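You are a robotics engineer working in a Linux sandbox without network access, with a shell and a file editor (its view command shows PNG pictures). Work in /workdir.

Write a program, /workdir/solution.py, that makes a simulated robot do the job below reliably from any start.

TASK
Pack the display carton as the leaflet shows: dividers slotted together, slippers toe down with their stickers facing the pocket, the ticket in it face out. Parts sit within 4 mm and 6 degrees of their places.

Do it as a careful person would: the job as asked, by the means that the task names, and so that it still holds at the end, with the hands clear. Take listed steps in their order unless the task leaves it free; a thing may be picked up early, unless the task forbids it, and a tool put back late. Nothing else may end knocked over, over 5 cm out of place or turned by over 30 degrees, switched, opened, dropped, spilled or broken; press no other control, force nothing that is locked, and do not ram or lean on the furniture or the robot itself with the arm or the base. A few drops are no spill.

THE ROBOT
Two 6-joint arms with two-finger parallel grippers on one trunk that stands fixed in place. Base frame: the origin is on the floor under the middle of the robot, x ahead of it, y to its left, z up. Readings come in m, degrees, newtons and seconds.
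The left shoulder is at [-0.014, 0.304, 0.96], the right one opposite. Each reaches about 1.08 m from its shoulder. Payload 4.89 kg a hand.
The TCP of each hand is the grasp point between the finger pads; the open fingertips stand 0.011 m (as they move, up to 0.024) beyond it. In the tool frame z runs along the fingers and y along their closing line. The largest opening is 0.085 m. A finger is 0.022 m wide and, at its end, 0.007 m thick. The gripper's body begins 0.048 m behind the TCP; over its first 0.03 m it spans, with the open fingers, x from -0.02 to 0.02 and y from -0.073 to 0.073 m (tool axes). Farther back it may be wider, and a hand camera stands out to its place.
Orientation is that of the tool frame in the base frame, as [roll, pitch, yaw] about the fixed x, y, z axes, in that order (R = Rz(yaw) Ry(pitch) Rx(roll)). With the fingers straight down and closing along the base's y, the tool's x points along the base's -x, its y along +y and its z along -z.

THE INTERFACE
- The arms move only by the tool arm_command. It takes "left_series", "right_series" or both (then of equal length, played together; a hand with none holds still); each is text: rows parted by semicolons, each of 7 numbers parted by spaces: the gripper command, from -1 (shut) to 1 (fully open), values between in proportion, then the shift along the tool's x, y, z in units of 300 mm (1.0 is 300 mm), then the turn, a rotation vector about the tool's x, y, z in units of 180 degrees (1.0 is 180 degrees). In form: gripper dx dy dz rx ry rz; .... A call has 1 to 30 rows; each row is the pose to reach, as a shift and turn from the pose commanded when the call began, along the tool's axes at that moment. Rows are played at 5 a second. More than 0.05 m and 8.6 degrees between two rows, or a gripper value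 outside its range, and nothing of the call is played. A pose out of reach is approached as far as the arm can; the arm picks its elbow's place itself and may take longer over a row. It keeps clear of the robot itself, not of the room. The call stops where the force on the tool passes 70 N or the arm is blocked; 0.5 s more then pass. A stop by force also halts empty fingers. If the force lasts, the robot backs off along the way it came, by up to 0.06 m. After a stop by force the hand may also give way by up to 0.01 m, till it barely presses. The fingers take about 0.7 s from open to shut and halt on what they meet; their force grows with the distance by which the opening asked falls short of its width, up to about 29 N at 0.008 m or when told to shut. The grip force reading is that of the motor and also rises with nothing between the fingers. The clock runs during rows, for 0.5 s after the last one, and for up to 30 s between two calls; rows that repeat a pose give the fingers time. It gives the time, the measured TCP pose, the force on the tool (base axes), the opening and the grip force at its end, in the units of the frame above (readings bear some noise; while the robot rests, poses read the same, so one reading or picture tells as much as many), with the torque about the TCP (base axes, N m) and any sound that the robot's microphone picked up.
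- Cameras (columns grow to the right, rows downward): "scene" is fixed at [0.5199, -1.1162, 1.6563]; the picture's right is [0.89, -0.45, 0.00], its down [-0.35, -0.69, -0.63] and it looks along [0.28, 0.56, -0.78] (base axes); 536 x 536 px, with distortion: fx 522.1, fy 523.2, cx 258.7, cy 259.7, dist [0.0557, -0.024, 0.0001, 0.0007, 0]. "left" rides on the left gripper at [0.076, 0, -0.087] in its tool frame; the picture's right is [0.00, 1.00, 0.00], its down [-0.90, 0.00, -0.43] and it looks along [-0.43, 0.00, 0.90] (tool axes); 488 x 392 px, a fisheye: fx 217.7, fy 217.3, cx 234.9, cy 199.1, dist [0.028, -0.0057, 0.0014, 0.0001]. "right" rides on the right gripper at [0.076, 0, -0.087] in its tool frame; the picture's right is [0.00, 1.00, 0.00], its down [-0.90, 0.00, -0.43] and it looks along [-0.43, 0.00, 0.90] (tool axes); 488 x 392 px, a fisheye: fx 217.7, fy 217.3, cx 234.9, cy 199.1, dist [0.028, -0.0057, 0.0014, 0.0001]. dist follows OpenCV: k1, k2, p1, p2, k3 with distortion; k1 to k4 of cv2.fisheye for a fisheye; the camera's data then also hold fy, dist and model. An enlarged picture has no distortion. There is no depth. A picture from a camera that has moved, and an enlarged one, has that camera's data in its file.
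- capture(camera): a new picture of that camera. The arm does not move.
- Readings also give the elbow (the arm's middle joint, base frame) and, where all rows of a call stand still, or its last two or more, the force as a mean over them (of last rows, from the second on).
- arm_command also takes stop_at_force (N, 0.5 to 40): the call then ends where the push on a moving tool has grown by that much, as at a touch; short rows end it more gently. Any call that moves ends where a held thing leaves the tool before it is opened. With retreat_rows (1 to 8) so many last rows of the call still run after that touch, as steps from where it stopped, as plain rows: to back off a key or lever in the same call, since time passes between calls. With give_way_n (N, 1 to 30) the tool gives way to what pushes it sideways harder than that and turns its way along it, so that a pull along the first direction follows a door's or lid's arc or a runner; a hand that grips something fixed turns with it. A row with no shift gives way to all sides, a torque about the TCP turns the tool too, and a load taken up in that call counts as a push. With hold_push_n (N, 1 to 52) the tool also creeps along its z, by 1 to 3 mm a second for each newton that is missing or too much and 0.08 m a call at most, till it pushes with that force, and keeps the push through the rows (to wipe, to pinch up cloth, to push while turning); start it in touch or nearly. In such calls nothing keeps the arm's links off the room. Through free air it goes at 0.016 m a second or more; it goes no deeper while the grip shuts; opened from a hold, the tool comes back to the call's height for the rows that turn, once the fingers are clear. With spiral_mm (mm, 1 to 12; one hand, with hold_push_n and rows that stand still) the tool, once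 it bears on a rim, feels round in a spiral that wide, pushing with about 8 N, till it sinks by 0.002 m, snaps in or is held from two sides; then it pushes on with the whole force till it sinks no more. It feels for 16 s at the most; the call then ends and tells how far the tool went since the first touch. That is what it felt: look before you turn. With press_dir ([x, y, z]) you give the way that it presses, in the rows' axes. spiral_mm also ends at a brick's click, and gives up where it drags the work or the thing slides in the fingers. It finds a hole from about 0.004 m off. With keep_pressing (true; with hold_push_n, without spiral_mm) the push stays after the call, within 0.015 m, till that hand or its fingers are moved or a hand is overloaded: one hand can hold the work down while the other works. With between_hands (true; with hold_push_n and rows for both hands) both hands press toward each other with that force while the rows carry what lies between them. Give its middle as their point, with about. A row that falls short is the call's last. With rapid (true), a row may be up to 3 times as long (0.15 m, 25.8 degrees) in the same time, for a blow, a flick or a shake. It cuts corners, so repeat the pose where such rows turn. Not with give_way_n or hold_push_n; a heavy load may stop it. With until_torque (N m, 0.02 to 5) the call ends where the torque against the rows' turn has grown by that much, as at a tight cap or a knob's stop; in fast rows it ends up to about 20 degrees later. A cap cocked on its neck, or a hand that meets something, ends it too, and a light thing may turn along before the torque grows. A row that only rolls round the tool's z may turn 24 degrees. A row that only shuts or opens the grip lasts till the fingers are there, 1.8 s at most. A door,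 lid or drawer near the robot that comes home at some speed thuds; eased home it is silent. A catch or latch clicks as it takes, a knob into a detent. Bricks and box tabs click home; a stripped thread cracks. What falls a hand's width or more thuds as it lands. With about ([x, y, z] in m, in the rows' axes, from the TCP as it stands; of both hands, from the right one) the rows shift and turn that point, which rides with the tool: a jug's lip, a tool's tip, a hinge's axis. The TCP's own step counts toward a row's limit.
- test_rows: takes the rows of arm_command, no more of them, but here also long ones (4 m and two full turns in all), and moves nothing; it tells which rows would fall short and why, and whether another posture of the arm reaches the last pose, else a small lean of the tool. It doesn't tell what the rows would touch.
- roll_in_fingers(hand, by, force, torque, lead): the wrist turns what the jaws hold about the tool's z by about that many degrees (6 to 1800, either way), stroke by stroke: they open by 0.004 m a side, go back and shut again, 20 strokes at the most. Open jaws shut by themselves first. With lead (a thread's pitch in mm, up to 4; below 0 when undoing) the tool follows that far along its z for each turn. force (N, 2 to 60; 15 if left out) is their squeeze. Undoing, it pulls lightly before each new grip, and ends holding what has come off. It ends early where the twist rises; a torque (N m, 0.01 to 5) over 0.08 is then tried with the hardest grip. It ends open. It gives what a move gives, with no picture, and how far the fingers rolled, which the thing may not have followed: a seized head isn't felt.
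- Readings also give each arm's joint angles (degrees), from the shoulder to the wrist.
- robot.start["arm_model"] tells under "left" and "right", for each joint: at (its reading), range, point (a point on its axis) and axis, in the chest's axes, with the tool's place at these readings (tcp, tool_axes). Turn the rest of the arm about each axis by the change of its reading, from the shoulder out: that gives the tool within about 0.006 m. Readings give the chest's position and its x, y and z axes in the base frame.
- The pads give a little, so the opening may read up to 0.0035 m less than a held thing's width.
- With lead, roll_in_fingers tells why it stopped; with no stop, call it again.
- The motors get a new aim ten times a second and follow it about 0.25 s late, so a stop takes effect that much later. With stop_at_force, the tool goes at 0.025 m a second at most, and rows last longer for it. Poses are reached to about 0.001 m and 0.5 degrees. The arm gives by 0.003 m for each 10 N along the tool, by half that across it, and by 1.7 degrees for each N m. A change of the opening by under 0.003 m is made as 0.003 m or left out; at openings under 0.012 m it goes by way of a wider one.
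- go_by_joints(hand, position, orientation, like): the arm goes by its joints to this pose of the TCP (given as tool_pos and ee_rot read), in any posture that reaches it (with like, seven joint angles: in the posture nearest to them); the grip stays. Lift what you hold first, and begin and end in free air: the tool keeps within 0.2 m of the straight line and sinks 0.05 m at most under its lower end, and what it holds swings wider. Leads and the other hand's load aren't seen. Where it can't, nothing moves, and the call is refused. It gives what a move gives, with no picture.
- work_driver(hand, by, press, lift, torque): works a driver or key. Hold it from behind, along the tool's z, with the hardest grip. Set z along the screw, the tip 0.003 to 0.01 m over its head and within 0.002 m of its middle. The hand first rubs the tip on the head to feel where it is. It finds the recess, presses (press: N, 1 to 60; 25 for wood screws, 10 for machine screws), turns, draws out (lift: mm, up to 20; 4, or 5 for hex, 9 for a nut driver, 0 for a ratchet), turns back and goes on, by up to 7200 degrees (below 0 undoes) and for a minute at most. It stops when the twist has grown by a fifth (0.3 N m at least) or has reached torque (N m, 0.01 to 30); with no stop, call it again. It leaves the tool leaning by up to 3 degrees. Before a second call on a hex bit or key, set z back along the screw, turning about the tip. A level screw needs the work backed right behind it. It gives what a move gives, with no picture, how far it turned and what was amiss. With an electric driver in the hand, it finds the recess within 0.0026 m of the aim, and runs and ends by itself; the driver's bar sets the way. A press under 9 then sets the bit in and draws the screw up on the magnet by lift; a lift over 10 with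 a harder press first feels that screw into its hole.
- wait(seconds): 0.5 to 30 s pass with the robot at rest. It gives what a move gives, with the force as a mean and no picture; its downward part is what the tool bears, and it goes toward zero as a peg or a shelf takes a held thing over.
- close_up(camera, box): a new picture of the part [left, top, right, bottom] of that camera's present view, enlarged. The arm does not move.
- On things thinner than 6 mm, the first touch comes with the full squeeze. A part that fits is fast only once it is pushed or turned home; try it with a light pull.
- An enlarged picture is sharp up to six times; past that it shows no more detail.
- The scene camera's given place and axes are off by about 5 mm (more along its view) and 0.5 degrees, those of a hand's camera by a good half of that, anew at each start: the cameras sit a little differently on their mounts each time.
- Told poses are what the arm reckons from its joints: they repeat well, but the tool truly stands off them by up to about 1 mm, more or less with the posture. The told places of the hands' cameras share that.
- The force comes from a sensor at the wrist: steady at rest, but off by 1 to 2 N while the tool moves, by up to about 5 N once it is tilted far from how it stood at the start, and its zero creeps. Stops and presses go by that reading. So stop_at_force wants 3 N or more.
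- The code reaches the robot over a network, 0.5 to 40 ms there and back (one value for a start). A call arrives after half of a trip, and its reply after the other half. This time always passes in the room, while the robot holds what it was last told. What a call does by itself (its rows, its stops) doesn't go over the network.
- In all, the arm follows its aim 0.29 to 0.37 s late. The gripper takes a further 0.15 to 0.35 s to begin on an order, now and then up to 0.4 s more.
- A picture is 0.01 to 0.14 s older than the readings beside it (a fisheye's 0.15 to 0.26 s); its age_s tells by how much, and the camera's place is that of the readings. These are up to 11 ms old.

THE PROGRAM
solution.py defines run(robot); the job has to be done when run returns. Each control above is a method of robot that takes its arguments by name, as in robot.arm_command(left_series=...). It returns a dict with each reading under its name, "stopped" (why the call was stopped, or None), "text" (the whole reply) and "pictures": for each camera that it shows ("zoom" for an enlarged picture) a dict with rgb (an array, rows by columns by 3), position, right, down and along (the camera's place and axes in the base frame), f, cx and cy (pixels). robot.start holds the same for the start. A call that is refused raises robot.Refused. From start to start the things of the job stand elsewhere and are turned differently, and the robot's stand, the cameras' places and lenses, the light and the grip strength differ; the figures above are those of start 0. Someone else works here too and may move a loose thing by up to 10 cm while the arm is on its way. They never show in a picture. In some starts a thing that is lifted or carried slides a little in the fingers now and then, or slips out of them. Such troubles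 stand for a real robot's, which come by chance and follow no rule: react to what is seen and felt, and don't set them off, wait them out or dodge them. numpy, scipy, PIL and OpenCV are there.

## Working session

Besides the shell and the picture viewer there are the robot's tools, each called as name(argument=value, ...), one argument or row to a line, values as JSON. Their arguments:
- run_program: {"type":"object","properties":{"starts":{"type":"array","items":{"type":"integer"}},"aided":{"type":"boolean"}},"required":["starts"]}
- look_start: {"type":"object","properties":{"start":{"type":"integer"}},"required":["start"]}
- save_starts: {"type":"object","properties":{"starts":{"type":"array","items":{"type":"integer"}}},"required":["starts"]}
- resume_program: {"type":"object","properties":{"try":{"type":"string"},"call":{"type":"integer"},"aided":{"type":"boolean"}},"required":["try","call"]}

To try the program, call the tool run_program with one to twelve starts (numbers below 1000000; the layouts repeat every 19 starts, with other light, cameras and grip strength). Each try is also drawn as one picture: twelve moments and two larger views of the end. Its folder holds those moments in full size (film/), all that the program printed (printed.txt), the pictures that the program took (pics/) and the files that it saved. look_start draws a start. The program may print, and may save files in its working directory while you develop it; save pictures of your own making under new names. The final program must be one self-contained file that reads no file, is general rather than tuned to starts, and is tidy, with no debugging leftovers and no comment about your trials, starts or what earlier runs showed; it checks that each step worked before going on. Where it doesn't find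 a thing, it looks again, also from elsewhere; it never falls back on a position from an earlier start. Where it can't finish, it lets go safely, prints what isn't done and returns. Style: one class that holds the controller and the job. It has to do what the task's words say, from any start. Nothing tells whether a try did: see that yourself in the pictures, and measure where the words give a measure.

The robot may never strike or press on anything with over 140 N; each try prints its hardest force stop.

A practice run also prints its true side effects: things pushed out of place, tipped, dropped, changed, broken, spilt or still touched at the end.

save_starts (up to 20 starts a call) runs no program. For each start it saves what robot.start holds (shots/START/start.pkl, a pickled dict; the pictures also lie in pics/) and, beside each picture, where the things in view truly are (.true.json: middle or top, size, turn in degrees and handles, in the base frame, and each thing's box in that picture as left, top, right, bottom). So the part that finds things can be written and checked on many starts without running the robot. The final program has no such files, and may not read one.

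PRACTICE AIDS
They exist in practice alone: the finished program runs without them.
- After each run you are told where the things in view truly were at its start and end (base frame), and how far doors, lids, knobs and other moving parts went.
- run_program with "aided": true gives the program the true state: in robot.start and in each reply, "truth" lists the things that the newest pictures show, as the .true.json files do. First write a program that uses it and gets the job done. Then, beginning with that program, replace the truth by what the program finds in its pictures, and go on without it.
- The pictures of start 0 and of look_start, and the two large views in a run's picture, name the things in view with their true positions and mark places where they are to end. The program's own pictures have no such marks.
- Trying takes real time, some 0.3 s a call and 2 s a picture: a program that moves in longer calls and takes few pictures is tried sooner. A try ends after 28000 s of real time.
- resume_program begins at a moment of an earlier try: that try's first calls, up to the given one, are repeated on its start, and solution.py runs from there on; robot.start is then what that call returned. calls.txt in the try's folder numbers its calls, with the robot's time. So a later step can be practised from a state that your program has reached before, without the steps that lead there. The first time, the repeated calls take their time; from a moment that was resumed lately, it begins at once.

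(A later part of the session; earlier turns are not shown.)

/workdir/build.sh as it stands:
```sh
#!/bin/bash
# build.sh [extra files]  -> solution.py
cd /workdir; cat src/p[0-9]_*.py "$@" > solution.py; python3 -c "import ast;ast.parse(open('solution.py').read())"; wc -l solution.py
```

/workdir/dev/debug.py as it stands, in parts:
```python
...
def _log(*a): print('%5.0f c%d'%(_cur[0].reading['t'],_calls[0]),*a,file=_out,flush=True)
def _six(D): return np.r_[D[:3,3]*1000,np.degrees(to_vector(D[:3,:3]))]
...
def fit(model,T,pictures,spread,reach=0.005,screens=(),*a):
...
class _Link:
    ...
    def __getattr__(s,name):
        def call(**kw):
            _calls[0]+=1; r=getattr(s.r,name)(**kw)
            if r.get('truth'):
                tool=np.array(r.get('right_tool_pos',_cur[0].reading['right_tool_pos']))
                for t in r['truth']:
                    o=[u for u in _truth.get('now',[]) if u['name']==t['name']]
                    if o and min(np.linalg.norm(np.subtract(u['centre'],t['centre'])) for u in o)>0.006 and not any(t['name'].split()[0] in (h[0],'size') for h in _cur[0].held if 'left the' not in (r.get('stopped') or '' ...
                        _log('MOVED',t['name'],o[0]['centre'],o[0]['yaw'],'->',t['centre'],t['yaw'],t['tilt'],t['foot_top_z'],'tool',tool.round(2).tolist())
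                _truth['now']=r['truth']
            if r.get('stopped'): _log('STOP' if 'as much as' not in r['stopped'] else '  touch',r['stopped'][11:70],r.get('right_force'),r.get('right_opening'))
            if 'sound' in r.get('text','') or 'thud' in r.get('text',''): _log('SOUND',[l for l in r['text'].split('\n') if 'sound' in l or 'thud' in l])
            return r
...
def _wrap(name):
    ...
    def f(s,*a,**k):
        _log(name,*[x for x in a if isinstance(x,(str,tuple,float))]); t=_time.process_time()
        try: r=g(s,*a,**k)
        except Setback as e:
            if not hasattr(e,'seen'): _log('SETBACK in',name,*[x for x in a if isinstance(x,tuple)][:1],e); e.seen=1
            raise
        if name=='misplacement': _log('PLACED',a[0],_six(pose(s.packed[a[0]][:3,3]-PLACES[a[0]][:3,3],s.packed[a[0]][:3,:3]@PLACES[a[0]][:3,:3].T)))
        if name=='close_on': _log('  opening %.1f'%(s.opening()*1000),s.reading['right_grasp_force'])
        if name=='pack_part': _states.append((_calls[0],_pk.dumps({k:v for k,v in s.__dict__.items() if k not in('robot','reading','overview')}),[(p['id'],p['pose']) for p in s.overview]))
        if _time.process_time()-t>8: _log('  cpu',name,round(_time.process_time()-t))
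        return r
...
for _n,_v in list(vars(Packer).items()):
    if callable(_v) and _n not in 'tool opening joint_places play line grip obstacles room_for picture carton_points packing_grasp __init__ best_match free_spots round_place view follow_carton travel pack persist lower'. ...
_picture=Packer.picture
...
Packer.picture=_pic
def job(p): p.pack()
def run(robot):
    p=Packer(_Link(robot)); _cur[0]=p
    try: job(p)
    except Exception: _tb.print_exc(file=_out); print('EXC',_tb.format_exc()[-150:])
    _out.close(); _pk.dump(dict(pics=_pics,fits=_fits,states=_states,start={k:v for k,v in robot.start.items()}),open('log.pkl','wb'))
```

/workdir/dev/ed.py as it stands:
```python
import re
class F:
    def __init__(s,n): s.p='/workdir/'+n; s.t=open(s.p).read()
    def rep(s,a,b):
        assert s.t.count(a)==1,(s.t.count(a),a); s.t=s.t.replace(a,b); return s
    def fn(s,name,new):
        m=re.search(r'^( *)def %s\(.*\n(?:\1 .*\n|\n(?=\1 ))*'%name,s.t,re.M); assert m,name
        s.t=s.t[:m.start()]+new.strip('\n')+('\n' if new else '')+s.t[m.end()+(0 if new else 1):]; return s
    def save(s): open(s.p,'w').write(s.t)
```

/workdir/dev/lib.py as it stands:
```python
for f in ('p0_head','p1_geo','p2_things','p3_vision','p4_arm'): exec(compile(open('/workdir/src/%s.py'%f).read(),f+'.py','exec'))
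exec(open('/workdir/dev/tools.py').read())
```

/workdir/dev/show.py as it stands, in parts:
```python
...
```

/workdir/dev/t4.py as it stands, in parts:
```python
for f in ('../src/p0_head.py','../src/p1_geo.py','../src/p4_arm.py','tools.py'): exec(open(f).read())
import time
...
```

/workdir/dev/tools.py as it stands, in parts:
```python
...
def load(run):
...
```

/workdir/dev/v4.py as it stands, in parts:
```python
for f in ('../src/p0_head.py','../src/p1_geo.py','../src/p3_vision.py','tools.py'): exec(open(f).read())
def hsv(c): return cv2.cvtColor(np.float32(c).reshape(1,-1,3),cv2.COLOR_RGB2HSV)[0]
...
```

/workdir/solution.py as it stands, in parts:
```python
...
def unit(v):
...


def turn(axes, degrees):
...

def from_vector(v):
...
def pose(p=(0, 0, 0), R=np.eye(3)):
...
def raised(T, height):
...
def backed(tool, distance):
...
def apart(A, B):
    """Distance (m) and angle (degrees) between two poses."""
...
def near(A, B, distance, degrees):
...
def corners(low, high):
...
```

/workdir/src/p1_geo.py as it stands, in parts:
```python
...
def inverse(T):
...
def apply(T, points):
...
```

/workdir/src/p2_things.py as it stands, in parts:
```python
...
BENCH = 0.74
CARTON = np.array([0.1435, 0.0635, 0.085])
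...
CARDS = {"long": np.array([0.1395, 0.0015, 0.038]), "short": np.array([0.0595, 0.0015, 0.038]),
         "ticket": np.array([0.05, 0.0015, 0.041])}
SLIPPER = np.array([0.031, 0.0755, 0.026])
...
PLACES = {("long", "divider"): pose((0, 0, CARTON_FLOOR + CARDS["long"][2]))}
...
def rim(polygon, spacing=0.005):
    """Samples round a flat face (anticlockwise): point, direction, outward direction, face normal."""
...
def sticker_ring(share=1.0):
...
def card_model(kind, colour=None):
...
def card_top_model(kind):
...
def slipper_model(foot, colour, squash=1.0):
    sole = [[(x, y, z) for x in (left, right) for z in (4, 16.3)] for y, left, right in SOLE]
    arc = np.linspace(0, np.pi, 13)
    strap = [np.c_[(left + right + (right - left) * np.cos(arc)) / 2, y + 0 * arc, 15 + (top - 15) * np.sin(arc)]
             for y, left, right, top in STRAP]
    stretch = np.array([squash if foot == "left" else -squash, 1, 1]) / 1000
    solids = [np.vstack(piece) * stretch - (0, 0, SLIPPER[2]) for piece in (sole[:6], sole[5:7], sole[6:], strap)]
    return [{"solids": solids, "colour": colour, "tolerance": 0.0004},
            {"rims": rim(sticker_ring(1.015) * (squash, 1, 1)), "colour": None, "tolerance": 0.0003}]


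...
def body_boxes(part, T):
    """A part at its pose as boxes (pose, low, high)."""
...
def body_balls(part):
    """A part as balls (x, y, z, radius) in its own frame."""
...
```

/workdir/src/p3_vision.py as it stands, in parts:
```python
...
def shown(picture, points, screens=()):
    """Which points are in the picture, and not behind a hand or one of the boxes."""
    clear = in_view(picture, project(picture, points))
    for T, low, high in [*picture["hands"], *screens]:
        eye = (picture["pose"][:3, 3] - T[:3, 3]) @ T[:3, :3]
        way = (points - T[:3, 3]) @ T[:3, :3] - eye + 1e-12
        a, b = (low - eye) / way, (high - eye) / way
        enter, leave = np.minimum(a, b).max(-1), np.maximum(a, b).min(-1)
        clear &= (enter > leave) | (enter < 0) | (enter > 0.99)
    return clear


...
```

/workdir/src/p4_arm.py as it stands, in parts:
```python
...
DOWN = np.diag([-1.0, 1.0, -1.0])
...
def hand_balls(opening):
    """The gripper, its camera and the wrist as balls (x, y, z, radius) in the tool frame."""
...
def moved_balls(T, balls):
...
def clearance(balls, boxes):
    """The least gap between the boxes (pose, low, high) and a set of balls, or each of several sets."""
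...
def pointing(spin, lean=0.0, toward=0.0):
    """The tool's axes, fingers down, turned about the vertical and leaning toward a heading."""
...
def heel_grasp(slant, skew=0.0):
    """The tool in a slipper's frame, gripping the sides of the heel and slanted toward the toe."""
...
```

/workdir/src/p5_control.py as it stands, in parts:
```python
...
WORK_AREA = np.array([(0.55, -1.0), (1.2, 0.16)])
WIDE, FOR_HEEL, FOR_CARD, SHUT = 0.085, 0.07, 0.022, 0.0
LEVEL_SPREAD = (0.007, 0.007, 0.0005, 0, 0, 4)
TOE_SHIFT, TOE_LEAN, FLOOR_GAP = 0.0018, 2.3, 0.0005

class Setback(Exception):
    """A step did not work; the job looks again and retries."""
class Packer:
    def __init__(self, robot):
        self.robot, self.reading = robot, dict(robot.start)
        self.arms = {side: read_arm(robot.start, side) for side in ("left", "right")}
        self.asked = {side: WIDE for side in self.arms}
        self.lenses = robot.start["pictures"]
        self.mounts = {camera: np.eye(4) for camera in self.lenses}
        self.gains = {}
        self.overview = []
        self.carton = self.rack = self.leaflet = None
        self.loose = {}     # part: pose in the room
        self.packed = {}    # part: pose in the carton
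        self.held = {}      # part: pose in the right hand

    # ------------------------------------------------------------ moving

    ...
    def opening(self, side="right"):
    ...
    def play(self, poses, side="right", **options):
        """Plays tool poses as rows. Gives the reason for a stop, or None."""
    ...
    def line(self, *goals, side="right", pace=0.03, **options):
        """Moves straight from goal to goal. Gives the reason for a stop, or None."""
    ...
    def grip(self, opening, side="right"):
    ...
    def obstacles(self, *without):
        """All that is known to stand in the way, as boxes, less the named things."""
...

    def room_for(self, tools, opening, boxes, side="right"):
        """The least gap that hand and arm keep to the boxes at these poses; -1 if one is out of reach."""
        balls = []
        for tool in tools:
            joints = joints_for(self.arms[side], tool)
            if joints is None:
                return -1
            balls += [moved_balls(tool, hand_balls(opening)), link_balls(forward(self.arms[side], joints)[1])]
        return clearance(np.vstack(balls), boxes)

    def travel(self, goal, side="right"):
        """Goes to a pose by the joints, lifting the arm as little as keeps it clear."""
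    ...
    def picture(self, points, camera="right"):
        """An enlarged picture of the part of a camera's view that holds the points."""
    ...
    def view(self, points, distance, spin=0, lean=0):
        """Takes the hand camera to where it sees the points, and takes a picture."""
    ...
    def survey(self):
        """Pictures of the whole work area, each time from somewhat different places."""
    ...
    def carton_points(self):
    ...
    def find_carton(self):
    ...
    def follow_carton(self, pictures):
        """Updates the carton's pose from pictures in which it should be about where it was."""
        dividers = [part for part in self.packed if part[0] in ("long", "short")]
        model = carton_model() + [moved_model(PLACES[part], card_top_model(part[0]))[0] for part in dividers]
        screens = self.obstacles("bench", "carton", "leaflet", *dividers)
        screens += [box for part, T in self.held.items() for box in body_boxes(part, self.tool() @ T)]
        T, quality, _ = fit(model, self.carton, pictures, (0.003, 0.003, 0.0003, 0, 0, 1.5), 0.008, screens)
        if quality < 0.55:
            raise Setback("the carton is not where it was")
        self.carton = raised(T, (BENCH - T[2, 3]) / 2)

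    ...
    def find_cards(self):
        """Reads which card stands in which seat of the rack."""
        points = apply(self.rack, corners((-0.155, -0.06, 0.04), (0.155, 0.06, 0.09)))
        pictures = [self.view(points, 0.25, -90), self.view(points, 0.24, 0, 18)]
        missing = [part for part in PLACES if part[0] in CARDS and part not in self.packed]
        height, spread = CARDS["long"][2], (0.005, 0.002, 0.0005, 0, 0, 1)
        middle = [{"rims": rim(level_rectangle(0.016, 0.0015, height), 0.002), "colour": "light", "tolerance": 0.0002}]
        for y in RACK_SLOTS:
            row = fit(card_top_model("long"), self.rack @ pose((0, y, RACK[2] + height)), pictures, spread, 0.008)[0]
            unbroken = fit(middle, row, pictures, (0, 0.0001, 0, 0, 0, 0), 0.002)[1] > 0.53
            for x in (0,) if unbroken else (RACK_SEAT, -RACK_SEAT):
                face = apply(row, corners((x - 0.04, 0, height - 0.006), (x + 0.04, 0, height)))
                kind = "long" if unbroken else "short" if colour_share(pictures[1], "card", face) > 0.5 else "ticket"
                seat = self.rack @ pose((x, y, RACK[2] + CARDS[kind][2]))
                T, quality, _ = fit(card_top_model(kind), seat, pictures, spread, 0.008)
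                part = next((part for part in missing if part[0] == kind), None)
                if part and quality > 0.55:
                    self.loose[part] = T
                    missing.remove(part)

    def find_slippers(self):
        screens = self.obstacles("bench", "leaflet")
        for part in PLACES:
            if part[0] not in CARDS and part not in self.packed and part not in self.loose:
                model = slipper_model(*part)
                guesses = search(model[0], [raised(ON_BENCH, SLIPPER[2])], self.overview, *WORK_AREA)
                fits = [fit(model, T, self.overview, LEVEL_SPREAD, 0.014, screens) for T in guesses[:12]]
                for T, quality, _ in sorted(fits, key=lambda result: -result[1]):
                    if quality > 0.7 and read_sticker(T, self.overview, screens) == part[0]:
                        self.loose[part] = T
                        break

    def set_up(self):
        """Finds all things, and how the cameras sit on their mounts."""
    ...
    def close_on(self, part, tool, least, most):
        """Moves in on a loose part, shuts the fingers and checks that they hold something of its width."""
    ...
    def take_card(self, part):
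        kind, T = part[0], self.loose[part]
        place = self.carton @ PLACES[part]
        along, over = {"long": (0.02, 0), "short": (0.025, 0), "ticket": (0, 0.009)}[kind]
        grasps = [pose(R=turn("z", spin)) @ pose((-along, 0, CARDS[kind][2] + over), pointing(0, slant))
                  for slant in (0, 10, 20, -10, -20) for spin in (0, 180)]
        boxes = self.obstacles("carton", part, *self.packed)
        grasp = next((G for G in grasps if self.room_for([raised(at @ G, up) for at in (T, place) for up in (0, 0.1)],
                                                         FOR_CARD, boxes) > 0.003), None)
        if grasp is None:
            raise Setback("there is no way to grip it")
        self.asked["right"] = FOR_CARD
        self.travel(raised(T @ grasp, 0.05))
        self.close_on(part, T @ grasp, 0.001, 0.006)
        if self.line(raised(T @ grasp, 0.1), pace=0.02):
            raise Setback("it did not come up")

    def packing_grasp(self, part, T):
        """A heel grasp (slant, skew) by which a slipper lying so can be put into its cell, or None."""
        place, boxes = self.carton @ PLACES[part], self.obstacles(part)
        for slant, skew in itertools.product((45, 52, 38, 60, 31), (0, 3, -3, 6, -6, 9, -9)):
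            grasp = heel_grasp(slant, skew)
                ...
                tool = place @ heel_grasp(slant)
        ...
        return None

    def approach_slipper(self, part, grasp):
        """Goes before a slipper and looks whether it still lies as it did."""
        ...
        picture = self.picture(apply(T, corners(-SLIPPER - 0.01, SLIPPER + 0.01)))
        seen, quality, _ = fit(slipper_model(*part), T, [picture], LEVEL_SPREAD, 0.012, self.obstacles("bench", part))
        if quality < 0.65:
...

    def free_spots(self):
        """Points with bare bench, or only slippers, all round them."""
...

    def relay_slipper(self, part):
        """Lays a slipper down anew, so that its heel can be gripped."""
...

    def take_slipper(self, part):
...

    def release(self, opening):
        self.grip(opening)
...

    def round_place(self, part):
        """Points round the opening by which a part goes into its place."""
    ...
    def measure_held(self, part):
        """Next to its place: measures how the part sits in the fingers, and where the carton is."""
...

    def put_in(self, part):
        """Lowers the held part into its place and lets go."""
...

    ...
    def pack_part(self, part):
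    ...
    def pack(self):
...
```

View /workdir/dev/a.png

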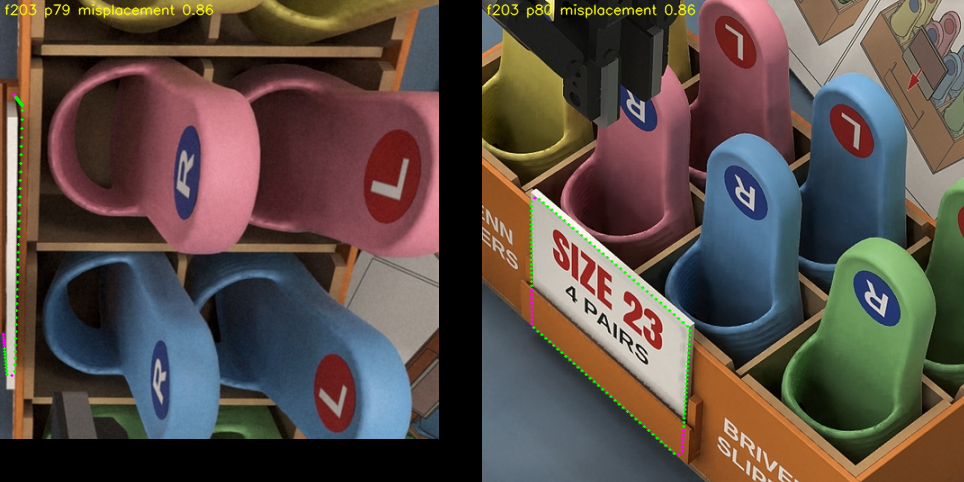

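```bash
cd /workdir && cat > dev/tr.py <<'E'
# tr.py run : measured vs true x offsets of packed slippers (toward little toe), over time
exec(open('/workdir/dev/lib.py').read())
D=load(sys.argv[1])
carton=None; seq={}
for k,f in enumerate(D['fits']):
    if f['name']=='follow_carton':
        carton=f['result'][0]; tr=D['pics'][f['pics'][-1][0]]['truth']
        ds=[t['centre'] for t in tr if 'divider' in t['name']]
        for t in tr:
            if 'slipper' in t['name'] and 0.81<t['centre'][2]<0.83:
                part=tuple(t['name'].split()[:2]); d=apply(inverse(carton),t['centre'])-PLACES[part][:3,3]
                seq.setdefault(part,[]).append(d[0]*1000*(1 if part[0]=='left' else -1))
        if len(ds)==4: seq.setdefault('div',[]).append(apply(inverse(carton),np.mean(ds,0))[0]*1000)
for k,v in seq.items(): print(k,np.round(v,1))
E
python3 dev/tr.py 017;  python3 dev/show.py 017 0.8 4 f166 f178
```

```text
div [-74.5 -74.  -92.5 -92.6 -56.1 -56.7  -1.1  -1.2  -1.4  -1.8  -1.2  -1.2  -1.1  -1.7  -0.9  -1.   -0.9  -0.7  -1.2  -1.6  -1.1  -1.8  -1.3  -1.3  -1.1  -0.9]
('left', 'green') [1.6 2.2 1.8 1.8 1.  1.8 1.4 1.5 1.8 1.2 1.3 1.8 1.4 1.8 2.1 2.3 2.5]
('left', 'blue') [ 0.9  1.   0.1  0.9  1.6  1.6  1.9  1.4  1.5  1.9  1.6  1.9 -0.9 -0.8 -0.5]
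('left', 'pink') [ 0.   0.8  0.5  0.5  0.8  0.3  0.4  0.8 -2.7 -2.3 -2.  -1.8 -1.6]
('left', 'yellow') [ 0.4  0.4  0.7  0.2 -2.7 -2.2 -2.6 -2.2 -1.9 -1.7 -1.5]
('right', 'yellow') [2.3 2.8 2.8 2.2 2.6 2.2 2.  1.7 1.5]
('right', 'pink') [4.8 4.3 5.7 5.2 5.  4.8 4.5]
('right', 'blue') [5.6 5.1 4.9 4.7 4.4]
('right', 'green') [1.9 1.6 1.4]
```

View /workdir/dev/a.png

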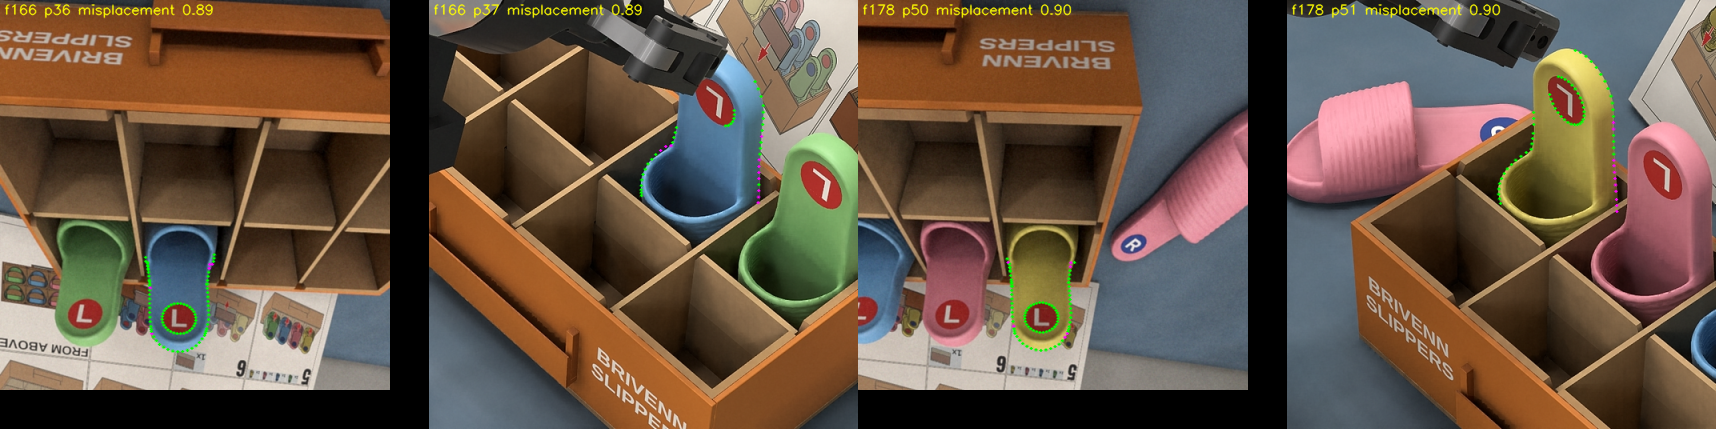

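```bash
cd /workdir && cat > dev/q.py <<'E'
exec(open('/workdir/dev/ed.py').read())
F('src/p3_vision.py').rep("(enter > 0.99)","((1 - enter) * np.linalg.norm(way, axis=-1) < 0.003)").save()
F('dev/debug.py').rep("                _truth['now']=r['truth']\n","                _truth['now']=r['truth']; _truth.setdefault('all',[]).append((_calls[0],name,r['truth']))\n").rep("states=_states,","states=_states,truth=_truth.get('all'),").rep("def job(p): p.pack()","""def _restore(p,run,call):
    D=_pk.load(open('/workdir/runs/%s/log.pkl'%run,'rb')); c,state,ov=[s for s in D['states'] if s[0]<=call][-1]
    p.__dict__.update(_pk.loads(state))
    for i,T in ov:
        q=dict(D['pics'][i]); q['id']=len(_pics); _pics.append(dict(q)); q.update(rgb=cv2.imdecode(q['rgb'],1).astype(np.float32)/255*q['gain'],maps={},pose=T); p.overview.append(q)
def _true(p,part):
    tr=_truth['now']; t=[t for t in tr if t['name'].startswith(' '.join(part))]; ds=[u['centre'] for u in tr if 'divider' in u['name']]
    return ((np.array(t[0]['centre'])-np.mean(ds,0)*(1,1,0))@p.carton[:3,:3]-PLACES[part][:3,3]-(0,0,BENCH))*1000 if t else None
def job(p): p.pack()""").save()
E
python3 dev/q.py; cat > dev/j.py <<'E'
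def job(p):
    _restore(p,'017_start0',143)
    part=('right','yellow'); L=('left','yellow')
    def note(tag):
        p.picture(p.carton_points(),'scene'); _log('NOTE',tag,_true(p,L),_true(p,part),np.mean([u['centre'] for u in _truth['now'] if 'divider' in u['name']],0)*1000,p.reading['right_force'],p.opening())
    p.take_slipper(part)
    lower=p.lower
    def slow(*goals):
        note('above')
        for g in goals: lower(g); note('down')
        for o in (0.036,0.042,0.048,0.054,0.062): p.grip(o); note('open')
        return True
    p.lower=slow
    p.pack_part(part); note('end')
E
./build.sh dev/debug.py dev/j.py
```

```text
1171 solution.py
```

resume_program(
  try="017_start0",
  call=143,
  aided=true,
)

```text
start 0: the program ran to its end; ended at 318 s after 33 calls; force stops 0; side effects: none; picture: runs/018_start0/film.png
truly, at the start (base frame, m): display carton middle [0.912, -0.486, 0.782], turned -76.0 degrees; long divider middle [0.738, -0.47, 0.786], turned -90.0 degrees; size ticket middle [0.648, -0.547, 0.789], turned -90.0 degrees; short divider middle [0.693, -0.393, 0.786], turned -90.0 degrees; short divider middle [0.693, -0.547, 0.786], turned -90.0 degrees; short divider middle [0.648, -0.393, 0.786], turned -90.0 degrees; left yellow toddler slipper middle [0.995, -0.104, 0.766], turned 106.0 degrees; right yellow toddler slipper middle [0.711, -0.688, 0.766], turned -86.0 degrees; left pink toddler slipper middle [0.696, -0.821, 0.766], turned -77.0 degrees; right pink toddler slipper middle [0.9, -0.258, 0.766], turned 71.0 degrees; left blue toddler slipper middle [0.899, -0.699, 0.766], turned -93.0 degrees; right blue toddler slipper middle [0.724, -0.268, 0.766], turned -91.0 degrees; left green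 toddler slipper middle [0.724, -0.132, 0.766], turned 70.0 degrees; right green toddler slipper middle [0.911, -0.831, 0.766], turned -58.0 degrees; hinge pin middle [0.679, 0.11, 0.757], turned -90.0 degrees; cartridge fuse middle [0.675, 0.184, 0.759], turned -90.0 degrees
truly, at the end (base frame, m): display carton middle [0.912, -0.486, 0.782], turned -76.0 degrees; long divider middle [0.915, -0.486, 0.782], turned -76.0 degrees; size ticket middle [0.648, -0.547, 0.789], turned -90.0 degrees; short divider middle [0.916, -0.486, 0.782], turned 14.0 degrees; short divider middle [0.899, -0.419, 0.782], turned 14.0 degrees; short divider middle [0.933, -0.553, 0.782], turned 14.0 degrees; left yellow toddler slipper middle [0.919, -0.38, 0.82], turned 104.0 degrees; right yellow toddler slipper middle [0.862, -0.39, 0.819], turned 104.0 degrees; left pink toddler slipper middle [0.936, -0.447, 0.82], turned 104.0 degrees; right pink toddler slipper middle [0.9, -0.258, 0.766], turned 71.0 degrees; left blue toddler slipper middle [0.953, -0.515, 0.82], turned 104.0 degrees; right blue toddler slipper middle [0.724, -0.268, 0.766], turned -91.0 degrees; left green toddler slipper middle [0.969, -0.582, 0.819], turned 104.0 degrees; right green toddler slipper middle [0.911, -0.831, 0.766], turned -58.0 degrees; leaflet middle [1.127, -0.482, 0.873], turned -89.0 degrees; insulating bar middle [0.74, 0.44, 0.765], turned -90.0 degrees
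EXC   ~~~~~~~~~^^^^^^^^^^^^^^^^^^^^^^^^^^^^^^^^^^^^^^^^^^^^^^^^^^^^^^^^^^^^^^^^^^^^^^^^^^^^^^^
AttributeError: Can't get local object 'job.<locals>.slow'
```

```bash
cd /workdir; python3 dev/sum.py 018 | head -40
```

```text
== 018_start0 AttributeError: Can't get local object 'job.<locals>.slow'
   303 c13 NOTE above [ 1.3 -0.5 0.5] [-2.3 -3.4 83.5] [ 915.8 -486. 782. ] [1.1, -0.8, -1.4] 0.0293
   306 c15 NOTE down [ 1.3 -0.5 0.5] [-2.3 -3.4 45.5] [ 915.8 -486. 782. ] [1.6, -0.2, -1.1] 0.0293
   308 c17 NOTE down [ 1.3 -0.5 0.5] [-1.3 0.5 20.5] [ 915.8 -486. 782. ] [1.5, -0.3, -1.5] 0.0293
   309 c19 NOTE down [ 1.3 -0.5 0.5] [-1.6 -0.5 0.5] [ 915.8 -486. 782. ] [1.6, -0.1, -1.4] 0.0293
   310 c21 NOTE open [ 1.3 -0.5 0.5] [-0.4 0.2 0.5] [ 915.8 -486. 782. ] [1.6, 0.0, -1.1] 0.0384
   312 c23 NOTE open [ 1.3 -0.5 0.5] [-0.4 0.2 0.5] [ 915.8 -486. 782. ] [1.6, -0.1, -1.3] 0.0428
   313 c25 NOTE open [ 1.3 -0.5 0.5] [-0.4 0.2 0.5] [ 915.8 -486. 782. ] [1.7, -0.3, -1.0] 0.0485
   314 c27 NOTE open [ 1.3 -0.5 0.5] [-2.6 -0.3 0.5] [ 915.8 -486. 782. ] [1.5, -0.4, -1.0] 0.054
   315 c29 NOTE open [ 1.3 -0.5 0.5] [-2.6 -0.3 -0.5] [ 915.8 -486. 782. ] [1.6, -0.4, -1.0] 0.0619
   AttributeError: Cant get local object job.<locals>.slow
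   placed Ry 3.0/1
approach_slipper median 0.99 0.99@0:0
measure_held median 0.97 0.97@0:1
follow_carton median 0.94 0.93@0:3 0.95@0:2
misplacement median 0.80 0.80@0:4
first placements 1 mean [ 3.  -0.2  0.4 -0.2 -0.2 -0.8] sd [0. 0. 0. 0. 0. 0.] x [3. 3. 3. 3. 3. 3. 3.]
```

```bash
cd /workdir && cat > dev/q.py <<'E'
exec(open('/workdir/dev/lib.py').read())
R={}
for run in ('016_start0','016_start2','017','014'):
  D=load(run)
  for f in D['fits']:
    if f['name'] in('approach_slipper','misplacement') and f['result'][1]>0.7 and len(f['model'])==2 and 'solids' in f['model'][0] and len(f['model'][0]['solids'])==4:
        tr=[t for t in D['pics'][f['pics'][-1][0]]['truth'] if 'slipper' in t['name']]; T=f['result'][0]
        t=min(tr,key=lambda t:np.linalg.norm(t['centre']-T[:3,3]))
        R.setdefault((f['name'],t['name'].split()[0]),[]).append(apply(inverse(T),t['centre'])*1000)
for k,v in R.items(): print(k,len(v),np.median(v,0),np.std(v,0))
E
python3 dev/q.py
```

```text
('approach_slipper', 'left') 19 [ 0.83  1.01 -0.52] [0.75 0.91 0.18]
('misplacement', 'left') 12 [ 1.72  0.76 -1.02] [0.9  0.45 0.82]
('approach_slipper', 'right') 23 [-0.98  0.7  -0.73] [0.49 0.48 0.28]
('misplacement', 'right') 9 [ 0.02  0.95 -1.1 ] [0.83 0.52 0.68]
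```

```bash
cd /workdir && cat > dev/q.py <<'E'
exec(open('/workdir/dev/ed.py').read())
F('src/p2_things.py').rep('''    stretch = np.array([squash if foot == "left" else -squash, 1, 1]) / 1000
    solids = [np.vstack(piece) * stretch - (0, 0, SLIPPER[2]) for piece in (sole[:6], sole[5:7], sole[6:], strap)]
''','''    stretch = np.array([squash if foot == "left" else -squash, 1, 1]) / 1000
    solids = [(np.vstack(piece) - (0.75, 0, 26)) * stretch for piece in (sole[:6], sole[5:7], sole[6:], strap)]
    sticker = sticker_ring(1.015) * (squash, 1, 1) - stretch * (0.75, 0, 0)
''').rep('rim(sticker_ring(1.015) * (squash, 1, 1))','rim(sticker)').save()
f=F('src/p4_arm.py'); f.t+='''

def strap_grasps():
    """Tool poses in a slipper's frame that grip the sides of its strap, the steepest first."""
    return [backed(pose((0, 0.022, -0.005 + 0.0002 * abs(roll)), turn("y", roll) @ pointing(spin, slant, 90)), 0.006)
            for roll in (0, 12, -12, 24, -24, 35, -35) for slant in (0, 20, -20, 40, -40) for spin in (90, -90)]


def let_go_pose(part, grasp):
    """A slipper's pose over a spot on the bench, as upright and as low as this grasp allows."""
    excess = max(np.arccos(np.clip(-grasp[2, 2], -1, 1)) - np.radians(62), 0)
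    tilt = pose(R=from_vector(excess * unit(np.cross(grasp[:3, 2], (0, 0, -1)))))
    balls = np.vstack([moved_balls(tilt, body_balls(part)), moved_balls(tilt @ grasp, hand_balls(WIDE))])
    return raised(tilt, np.max(balls[:, 3] - balls[:, 2]))
'''; f.save()
f=F('src/p5_control.py')
f.rep('0.085, 0.07, 0.022, 0.0','0.085, 0.062, 0.022, 0.0').rep('0.0018, 2.3, 0.0005','-0.0014, 3.6, 0.0005\nTRIES = 6')
f.rep('''        self.held = {}      # part: pose in the right hand
''','''        self.held = {}      # part: pose in the right hand
        self.seats = {}     # card: its pose in the rack
''')
f.rep('''    def room_for(self''','''    def screens(self, *without):
        """The boxes that may hide the named things. What lies deep in the carton counts as hidden."""
        boxes = self.obstacles("bench", "leaflet", *without)
        boxes += [box for part, T in self.held.items() for box in body_boxes(part, self.tool() @ T)]
        if "carton" not in without:
            boxes.append((self.carton, CARTON * (-1, -1, 0), CARTON - (0, 0, 0.007)))
        return boxes

    def room_for(self''')
f.rep('''        screens = self.obstacles("bench", "carton", "leaflet", *dividers)
        screens += [box for part, T in self.held.items() for box in body_boxes(part, self.tool() @ T)]
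''','''        screens = self.screens("carton", *dividers)
''').rep('''        screens = self.obstacles("bench", "leaflet")
''','''        screens = self.screens()
''').rep("                    self.loose[part] = T\n                    missing","                    self.loose[part] = self.seats[part] = T\n                    missing")
f.rep('0.012, self.obstacles("bench", part))','0.012, self.screens(part))')
f.t=f.t[:f.t.index('    def relay_slipper')]+'''    def spot_for(self, part, T, grasps):
        """Where, near T and with which grasp, to let a slipper go so that its heel can then be gripped."""
        others, chances = self.obstacles(part, "bench"), [(let_go_pose(part, grasp), grasp) for grasp in grasps]
        spots = [pose(spot, turn("z", yaw)) for spot in self.free_spots() for yaw in range(-180, 1, 20) if grasps]
        for spot in sorted(spots, key=lambda spot: apart(T, spot) @ (1, 0.0005)):
            lying = raised(spot, SLIPPER[2])
            if clearance(moved_balls(lying, body_balls(part)), others) > 0.02 and self.packing_grasp(part, lying, 1):
                for above, grasp in chances:
                    tool = spot @ above @ grasp
                    if self.room_for([tool, backed(tool, 0.07), raised(tool, 0.04)], WIDE, others) > 0.008:
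                        return spot @ above, grasp
        raise Setback("there is no way to grip it")

    def lay_down(self, part, T, opening):
        tool = T @ inverse(self.held[part])
        self.travel(raised(tool, 0.04))
        self.line(raised(tool, 0.001), stop_at_force=5)
        self.release(opening)
        self.loose[part] = T
        self.line(backed(self.tool(), 0.07))

    def lift(self, part):
        inside = np.all(np.abs(apply(inverse(self.carton), self.tool()[:3, 3]))[:2] < CARTON[:2] + 0.02)
        if self.line(raised(self.tool(), 0.105 if inside or part[0] in CARDS else 0.04), pace=0.02):
            raise Setback("it did not come up")

    def relay_slipper(self, part):
        """Lays a slipper down anew, so that its heel can be gripped."""
        T, boxes = self.loose[part], self.obstacles(part)
        grasps = [G for G in strap_grasps()
                  if self.room_for([T @ G, backed(T @ G, 0.07), raised(T @ G, 0.04)], WIDE, boxes) > 0.002]
        target, grasp = self.spot_for(part, T, grasps)
        self.asked["right"] = WIDE
        if self.approach_slipper(part, grasp):
            self.close_on(part, self.loose[part] @ grasp, 0.015, 0.064)
            self.lift(part)
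            self.lay_down(part, target, WIDE)

    def take_slipper(self, part):
        for _ in range(5):
            choice = self.packing_grasp(part, self.loose[part])
            if choice is None:
                self.relay_slipper(part)
                continue
            self.asked["right"] = FOR_HEEL
            if self.approach_slipper(part, heel_grasp(*choice)):
                self.close_on(part, self.loose[part] @ heel_grasp(*choice), 0.018, 0.048)
                self.held[part] = self.held[part] @ pose((0, 0.003, -0.001))
                self.lift(part)
                return
        raise Setback("its heel cannot be gripped")

    # ------------------------------------------------------------ putting in

'''+f.t[f.t.index('    def release'):f.t.index('    def put_in')]+'''    def way_in(self, part):
        """A part's poses in the carton's frame: where it is measured, and from there into its place."""
        place = PLACES[part]
        if part[0] in CARDS:
            entry = 0.049 if part[0] == "ticket" else 0.089
            return [raised(place, height) for height in (0.103, entry + 0.012, entry, -0.001)]
        # A slipper's toe is off its middle, so it leans on the wall at its little toe. With the toe set
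        # toward that wall, it comes to rest upright in the middle of the cell.
        side = 1 if part[0] == "left" else -1
        place = pose((side * TOE_SHIFT, 0, FLOOR_GAP)) @ place @ pose(R=turn("z", side * TOE_LEAN))
        over = 0.18 if ("right", part[1]) in self.packed else 0.11
        return [pose((0, y, z)) @ place for y, z in (
            (-0.11 - place[1, 3], over), (-0.004, over), (-0.004, 0.084), (-0.003, 0.045), (0, 0.02), (0, 0))]

    def put_in(self, part):
        """Lowers the held part into its place and lets go."""
        station, *way = self.way_in(part)
        opening = {"long": FOR_CARD, "short": FOR_CARD, "ticket": 0.015}.get(part[0], FOR_HEEL)
        for _ in range(2):
            self.travel(self.carton @ station @ inverse(self.held[part]))
            self.measure_held(part)
            tools = [self.carton @ T @ inverse(self.held[part]) for T in way]
            if self.room_for(tools, self.opening(), self.obstacles()) < -0.002:
                raise Setback("it has shifted too far in the fingers")
            if self.line(*tools[:2]):
                raise Setback("it was lost over the carton")
            if self.lower(*tools[2:]):
                self.release(opening)
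                self.packed[part] = PLACES[part]
                self.line(backed(self.tool(), 0.04), raised(backed(self.tool(), 0.06), 0.05))
                return
            if not self.still_holding() or self.line(tools[0]):
                break
        raise Setback("it did not go all the way in")

    def sits_well(self, part, pictures):
        """Measures a packed part. One that is not in its place counts as loose again, or as lost."""
        place = self.carton @ PLACES[part]
        if part[0] in ("long", "short"):
            model, spread = card_top_model(part[0]), (0.001, 0.001, 0.003, 0, 1, 0.5)
        elif part[0] == "ticket":
            model, spread = card_model("ticket"), (0.002, 0.002, 0.003, 3, 1, 1)
        else:
            model, spread = slipper_model(*part), (0.003, 0.002, 0.002, 2, 2, 3)
        seen, quality, _ = fit(model, place, pictures, spread, 0.012, self.screens(part))
        del self.packed[part]
        if quality > 0.45 and near(seen, place, 0.0035, 5.2):
            self.packed[part] = inverse(self.carton) @ seen
        elif quality > 0.45:
            self.loose[part] = seen
        return part in self.packed

    def inspect(self):
        """Checks that the slippers and the ticket packed so far still sit well."""
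        points = apply(self.carton, corners((-0.15, -0.08, 0.04), (0.15, 0.07, 0.16)))
        pictures = [self.view(points, 0.25, 0, 30), self.picture(points, "scene")]
        self.follow_carton(pictures)
        for part in [part for part in self.packed if part[0] not in ("long", "short")]:
            self.sits_well(part, pictures)

    def pack_part(self, part):
        if part not in self.loose:
            raise Setback("it is not found")
        if part[0] in CARDS:
            self.take_card(part)
        else:
            self.take_slipper(part)
        self.put_in(part)
        half = CARDS.get(part[0], SLIPPER) + 0.01
        points = np.vstack([self.round_place(part), apply(self.carton @ PLACES[part], corners(-half, half))])
        pictures = [self.picture(points), self.picture(points, "scene")]
        self.follow_carton(pictures)
        self.sits_well(part, pictures)

    # ------------------------------------------------------------ the whole job

    def still_holding(self):
        if self.held:
            self.play([self.tool()] * 6)
            if self.opening() < 0.001:
                self.held.clear()
        return bool(self.held)

    def empty_hand(self):
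        """Draws the hand back from the work, and lays down what it still holds."""
        if self.still_holding():
            self.line(raised(self.tool(), max(BENCH + 0.26 - self.tool()[2, 3], 0)), pace=0.02)
            (part, T), = self.held.items()
            if part[0] in CARDS:
                self.lay_down(part, self.seats[part], FOR_CARD)
            else:
                self.lay_down(part, self.spot_for(part, self.tool() @ T, [inverse(T)])[0], WIDE)
        elif self.room_for([self.tool()], self.opening(), self.obstacles()) < 0.03:
            self.grip(min(self.opening() + FOR_CARD, WIDE))
            self.line(backed(self.tool(), 0.04), raised(backed(self.tool(), 0.06), 0.05))

    def recover(self):
        """After a setback: frees the hand, and looks for everything anew."""
        self.empty_hand()
        self.asked["right"] = WIDE
        self.survey()
        try:
            self.follow_carton(self.overview)
        except Setback:
            self.find_carton()
        self.loose = {part: T for part, T in self.loose.items() if near(T, self.carton @ PLACES[part], 0.03, 20)}
        if any(part[0] in CARDS and part not in self.packed for part in PLACES):
            self.find_cards()
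        self.find_slippers()

    def pack(self):
        """Packs the parts in the leaflet's order. Nothing else goes in while a divider is missing."""
        tries, unsure = dict.fromkeys(PLACES, 0), False
        while True:
            missing = [part for part in PLACES if part not in self.packed
                       and (tries[part] < TRIES or part[0] in ("long", "short"))]
            step = [part for part in missing if part[0] == missing[0][0]]
            part = min(step, key=lambda part: tries[part] // 2, default=None)
            if part is None or tries[part] == TRIES:
                return
            tries[part] += 1
            try:
                if unsure:
                    self.recover()
                self.pack_part(part)
                if step == [part] and part[0] in ("left", "right", "ticket"):
                    self.inspect()
                unsure = False
            except (Setback, self.robot.Refused) as setback:
                print(f"{' '.join(part)}: {setback}")
                unsure = True

    def work(self):
        self.set_up()
        self.pack()
        self.empty_hand()
        self.asked["right"] = WIDE
        self.travel(pose((0.5, -0.45, 1.1), DOWN))
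        missing = [" ".join(part) for part in PLACES if part not in self.packed]
        print("Not packed: " + ", ".join(missing) if missing else "The carton is packed.")


def run(robot):
    Packer(robot).work()
'''
f.fn('packing_grasp','''
    def packing_grasp(self, part, T, choices=None):
        """A heel grasp (slant, skew) by which a slipper lying so can be put into its cell, or None."""
        place, boxes = self.carton @ PLACES[part], self.obstacles(part)
        for slant, skew in list(itertools.product((45, 52, 38, 60, 31, 70), (0, 3, -3, 6, -6, 9, -9)))[:choices]:
            grasp = heel_grasp(slant, skew)
            if self.room_for([T @ grasp, backed(T @ grasp, 0.035), backed(T @ grasp, 0.07)], FOR_HEEL, boxes) > 0.002:
                tool = place @ grasp
                if self.room_for([tool, backed(tool, 0.07), raised(tool, 0.17)], 0.03, boxes) > 0.004:
                    return slant, skew
        return None
''').rep('''        if self.line(raised(T @ grasp, 0.1), pace=0.02):
            raise Setback("it did not come up")
''','''        self.lift(part)
''').save()
F('dev/debug.py').rep("def job(p): p.pack()","def job(p): p.work()").rep("pack persist lower'","pack work lower screens way_in still_holding'").rep("""        if name=='misplacement': _log('PLACED',a[0],_six(pose(s.packed[a[0]][:3,3]-PLACES[a[0]][:3,3],s.packed[a[0]][:3,:3]@PLACES[a[0]][:3,:3].T)))""","""        if name=='sits_well':
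            P=inverse(s.carton)@_fits[-1]['result'][0]; _log('PLACED',a[0],_six(pose(P[:3,3]-PLACES[a[0]][:3,3],P[:3,:3]@PLACES[a[0]][:3,:3].T)),'' if r else 'NOTE bad q %.2f fit %d'%(_fits[-1]['result'][1],len(_fits)-1))""").save()
E
python3 dev/q.py; ./build.sh dev/debug.py; python3 -m pyflakes solution.py 2>/dev/null | head
```

```text
1246 solution.py
```

run_program(
  starts=[1],
  aided=true,
)

```text
start 1: the program ran to its end; ended at 707 s after 322 calls; force stops 0; side effects: none; picture: runs/019_start1/film.png
truly, at the start (base frame, m): display carton middle [0.899, -0.427, 0.782], turned -79.0 degrees; long divider middle [0.738, -0.42, 0.786], turned -90.0 degrees; size ticket middle [0.648, -0.497, 0.789], turned -90.0 degrees; short divider middle [0.693, -0.343, 0.786], turned -90.0 degrees; short divider middle [0.693, -0.497, 0.786], turned -90.0 degrees; short divider middle [0.648, -0.343, 0.786], turned -90.0 degrees; left yellow toddler slipper middle [1.015, -0.041, 0.766], turned -149.0 degrees; right yellow toddler slipper middle [0.708, -0.653, 0.766], turned -91.0 degrees; left pink toddler slipper middle [0.783, -0.775, 0.766], turned -133.0 degrees; right pink toddler slipper middle [0.922, -0.199, 0.766], turned -91.0 degrees; left blue toddler slipper middle [0.882, -0.636, 0.766], turned -93.0 degrees; right blue toddler slipper middle [0.708, -0.173, 0.766], turned 45.0 degrees; left green toddler slipper middle [0.755, 0.023, 0.766], turned -61.0 degrees; right green toddler slipper middle [0.998, -0.751, 0.766], turned 89.0 degrees; hinge pin middle [0.679, 0.16, 0.757], turned -90.0 degrees; cartridge fuse middle [0.675, 0.234, 0.759], turned -90.0 degrees
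truly, at the end (base frame, m): display carton middle [0.9, -0.428, 0.782], turned -79.0 degrees; long divider middle [0.904, -0.427, 0.782], turned -79.0 degrees; size ticket middle [0.839, -0.44, 0.801], turned -79.0 degrees; short divider middle [0.904, -0.427, 0.782], turned 10.0 degrees; short divider middle [0.89, -0.359, 0.782], turned 11.0 degrees; short divider middle [0.917, -0.495, 0.782], turned 10.0 degrees; left yellow toddler slipper middle [1.015, -0.041, 0.766], turned -149.0 degrees; right yellow toddler slipper middle [0.853, -0.329, 0.82], turned 102.0 degrees; left pink toddler slipper middle [0.925, -0.391, 0.819], turned 101.0 degrees; right pink toddler slipper middle [0.867, -0.397, 0.82], turned 101.0 degrees; left blue toddler slipper middle [0.938, -0.46, 0.819], turned 101.0 degrees; right blue toddler slipper middle [0.879, -0.464, 0.82], turned 100.0 degrees; left green toddler slipper middle [0.95, -0.524, 0.82], turned 103.0 degrees; right green toddler slipper middle [0.893, -0.533, 0.82], turned 102.0 degrees; insulating bar middle [0.74, 0.49, 0.765], turned -90.0 degrees
left blue: there is no way to grip it
left yellow: there is no way to grip it
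left yellow: there is no way to grip it
left blue: there is no way to grip it
left blue: there is no way to grip it
left yellow: there is no way to grip it
left yellow: there is no way to grip it
left blue: there is no way to grip it
left blue: there is no way to grip it
left yellow: there is no way to grip it
left yellow: there is no way to grip it
Not packed: left blue, left yellow
```

```bash
cd /workdir; python3 dev/sum.py 019 | head -40; grep -h PLACED runs/019*/out.txt | grep -v divider | tail -9| cut -c1-100
```

```text
== 019_start1 703 c321 empty_hand
   207 c102 PLACED (left, blue) [ 3.7 -0.7 -2.3 0.1 2. -0.2] NOTE bad q 0.88 fit 161
   207 c102 SETBACK in spot_for (left, blue) there is no way to grip it
   266 c127 SETBACK in spot_for (left, yellow) there is no way to grip it
   283 c137 SETBACK in spot_for (left, yellow) there is no way to grip it
   306 c147 SETBACK in spot_for (left, blue) there is no way to grip it
   330 c157 SETBACK in spot_for (left, blue) there is no way to grip it
   355 c167 SETBACK in spot_for (left, yellow) there is no way to grip it
   380 c177 SETBACK in spot_for (left, yellow) there is no way to grip it
   404 c187 SETBACK in spot_for (left, blue) there is no way to grip it
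   431 c197 SETBACK in spot_for (left, blue) there is no way to grip it
   456 c207 SETBACK in spot_for (left, yellow) there is no way to grip it
   480 c217 SETBACK in spot_for (left, yellow) there is no way to grip it
   placed Ld 0.8/0 Sd 2.3/0 Sd 2.0/0 Sd 1.1/0 Lg 2.1/3 Lb 4.4/2 Lp 3.3/2 Ry 2.9/0 Rp 2.8/1 Rb 3.1/1 Rg 2.2/2 Tc 1.0/1
calibrate median 0.79 0.72@1:21 0.86@1:38
measure_held median 0.97 0.81@1:993 0.83@1:158 0.92@1:248 0.94@1:136 0.94@1:983
follow_carton median 0.90 0.80@1:990 0.81@1:162 0.81@1:252 0.82@1:1001 0.82@1:325
sits_well median 0.93 0.74@1:991 0.75@1:1019 0.77@1:1008 0.77@1:996 0.78@1:1018
approach_slipper median 0.97 0.91@1:998 0.94@1:997 0.97@1:157 0.97@1:982 0.98@1:247
first placements 7 mean [ 1.2 -1.1 -1.3 -0.  -1.3 -0.1] sd [1.9 0.6 0.5 0.3 2.1 0.4] x [-1.6 -1.4 -0.5  1.9  2.5  3.1  3.7]
  676 c305 PLACED ('right', 'green') [ 2.  -1.6 -1.2 -1.   3.2  0.9] 
  699 c318 PLACED ('ticket', 'card') [ 1.5  0.7 -1.5  0.4  0.2 -0.1] 
  703 c321 PLACED ('left', 'green') [ 0.6 -1.2 -1.6 -0.4 -2.9  1.4] 
  703 c321 PLACED ('left', 'pink') [ 2.5 -0.7 -2.   0.6  1.9 -0.3] 
  703 c321 PLACED ('right', 'yellow') [-1.6 -2.  -1.4  0.1 -0.4  0.1] 
  703 c321 PLACED ('right', 'pink') [-1.9 -1.5 -1.5  0.1  1.3  0.6] 
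  703 c321 PLACED ('right', 'blue') [-1.9 -1.8 -1.7 -1.3 -0.3 -0.1] 
  703 c321 PLACED ('right', 'green') [-0.5 -1.5 -1.6 -1.   0.9  1.1] 
  703 c321 PLACED ('ticket', 'card') [ 0.8  0.3 -0.6 -0.3 -0.1 -0.4] 
```

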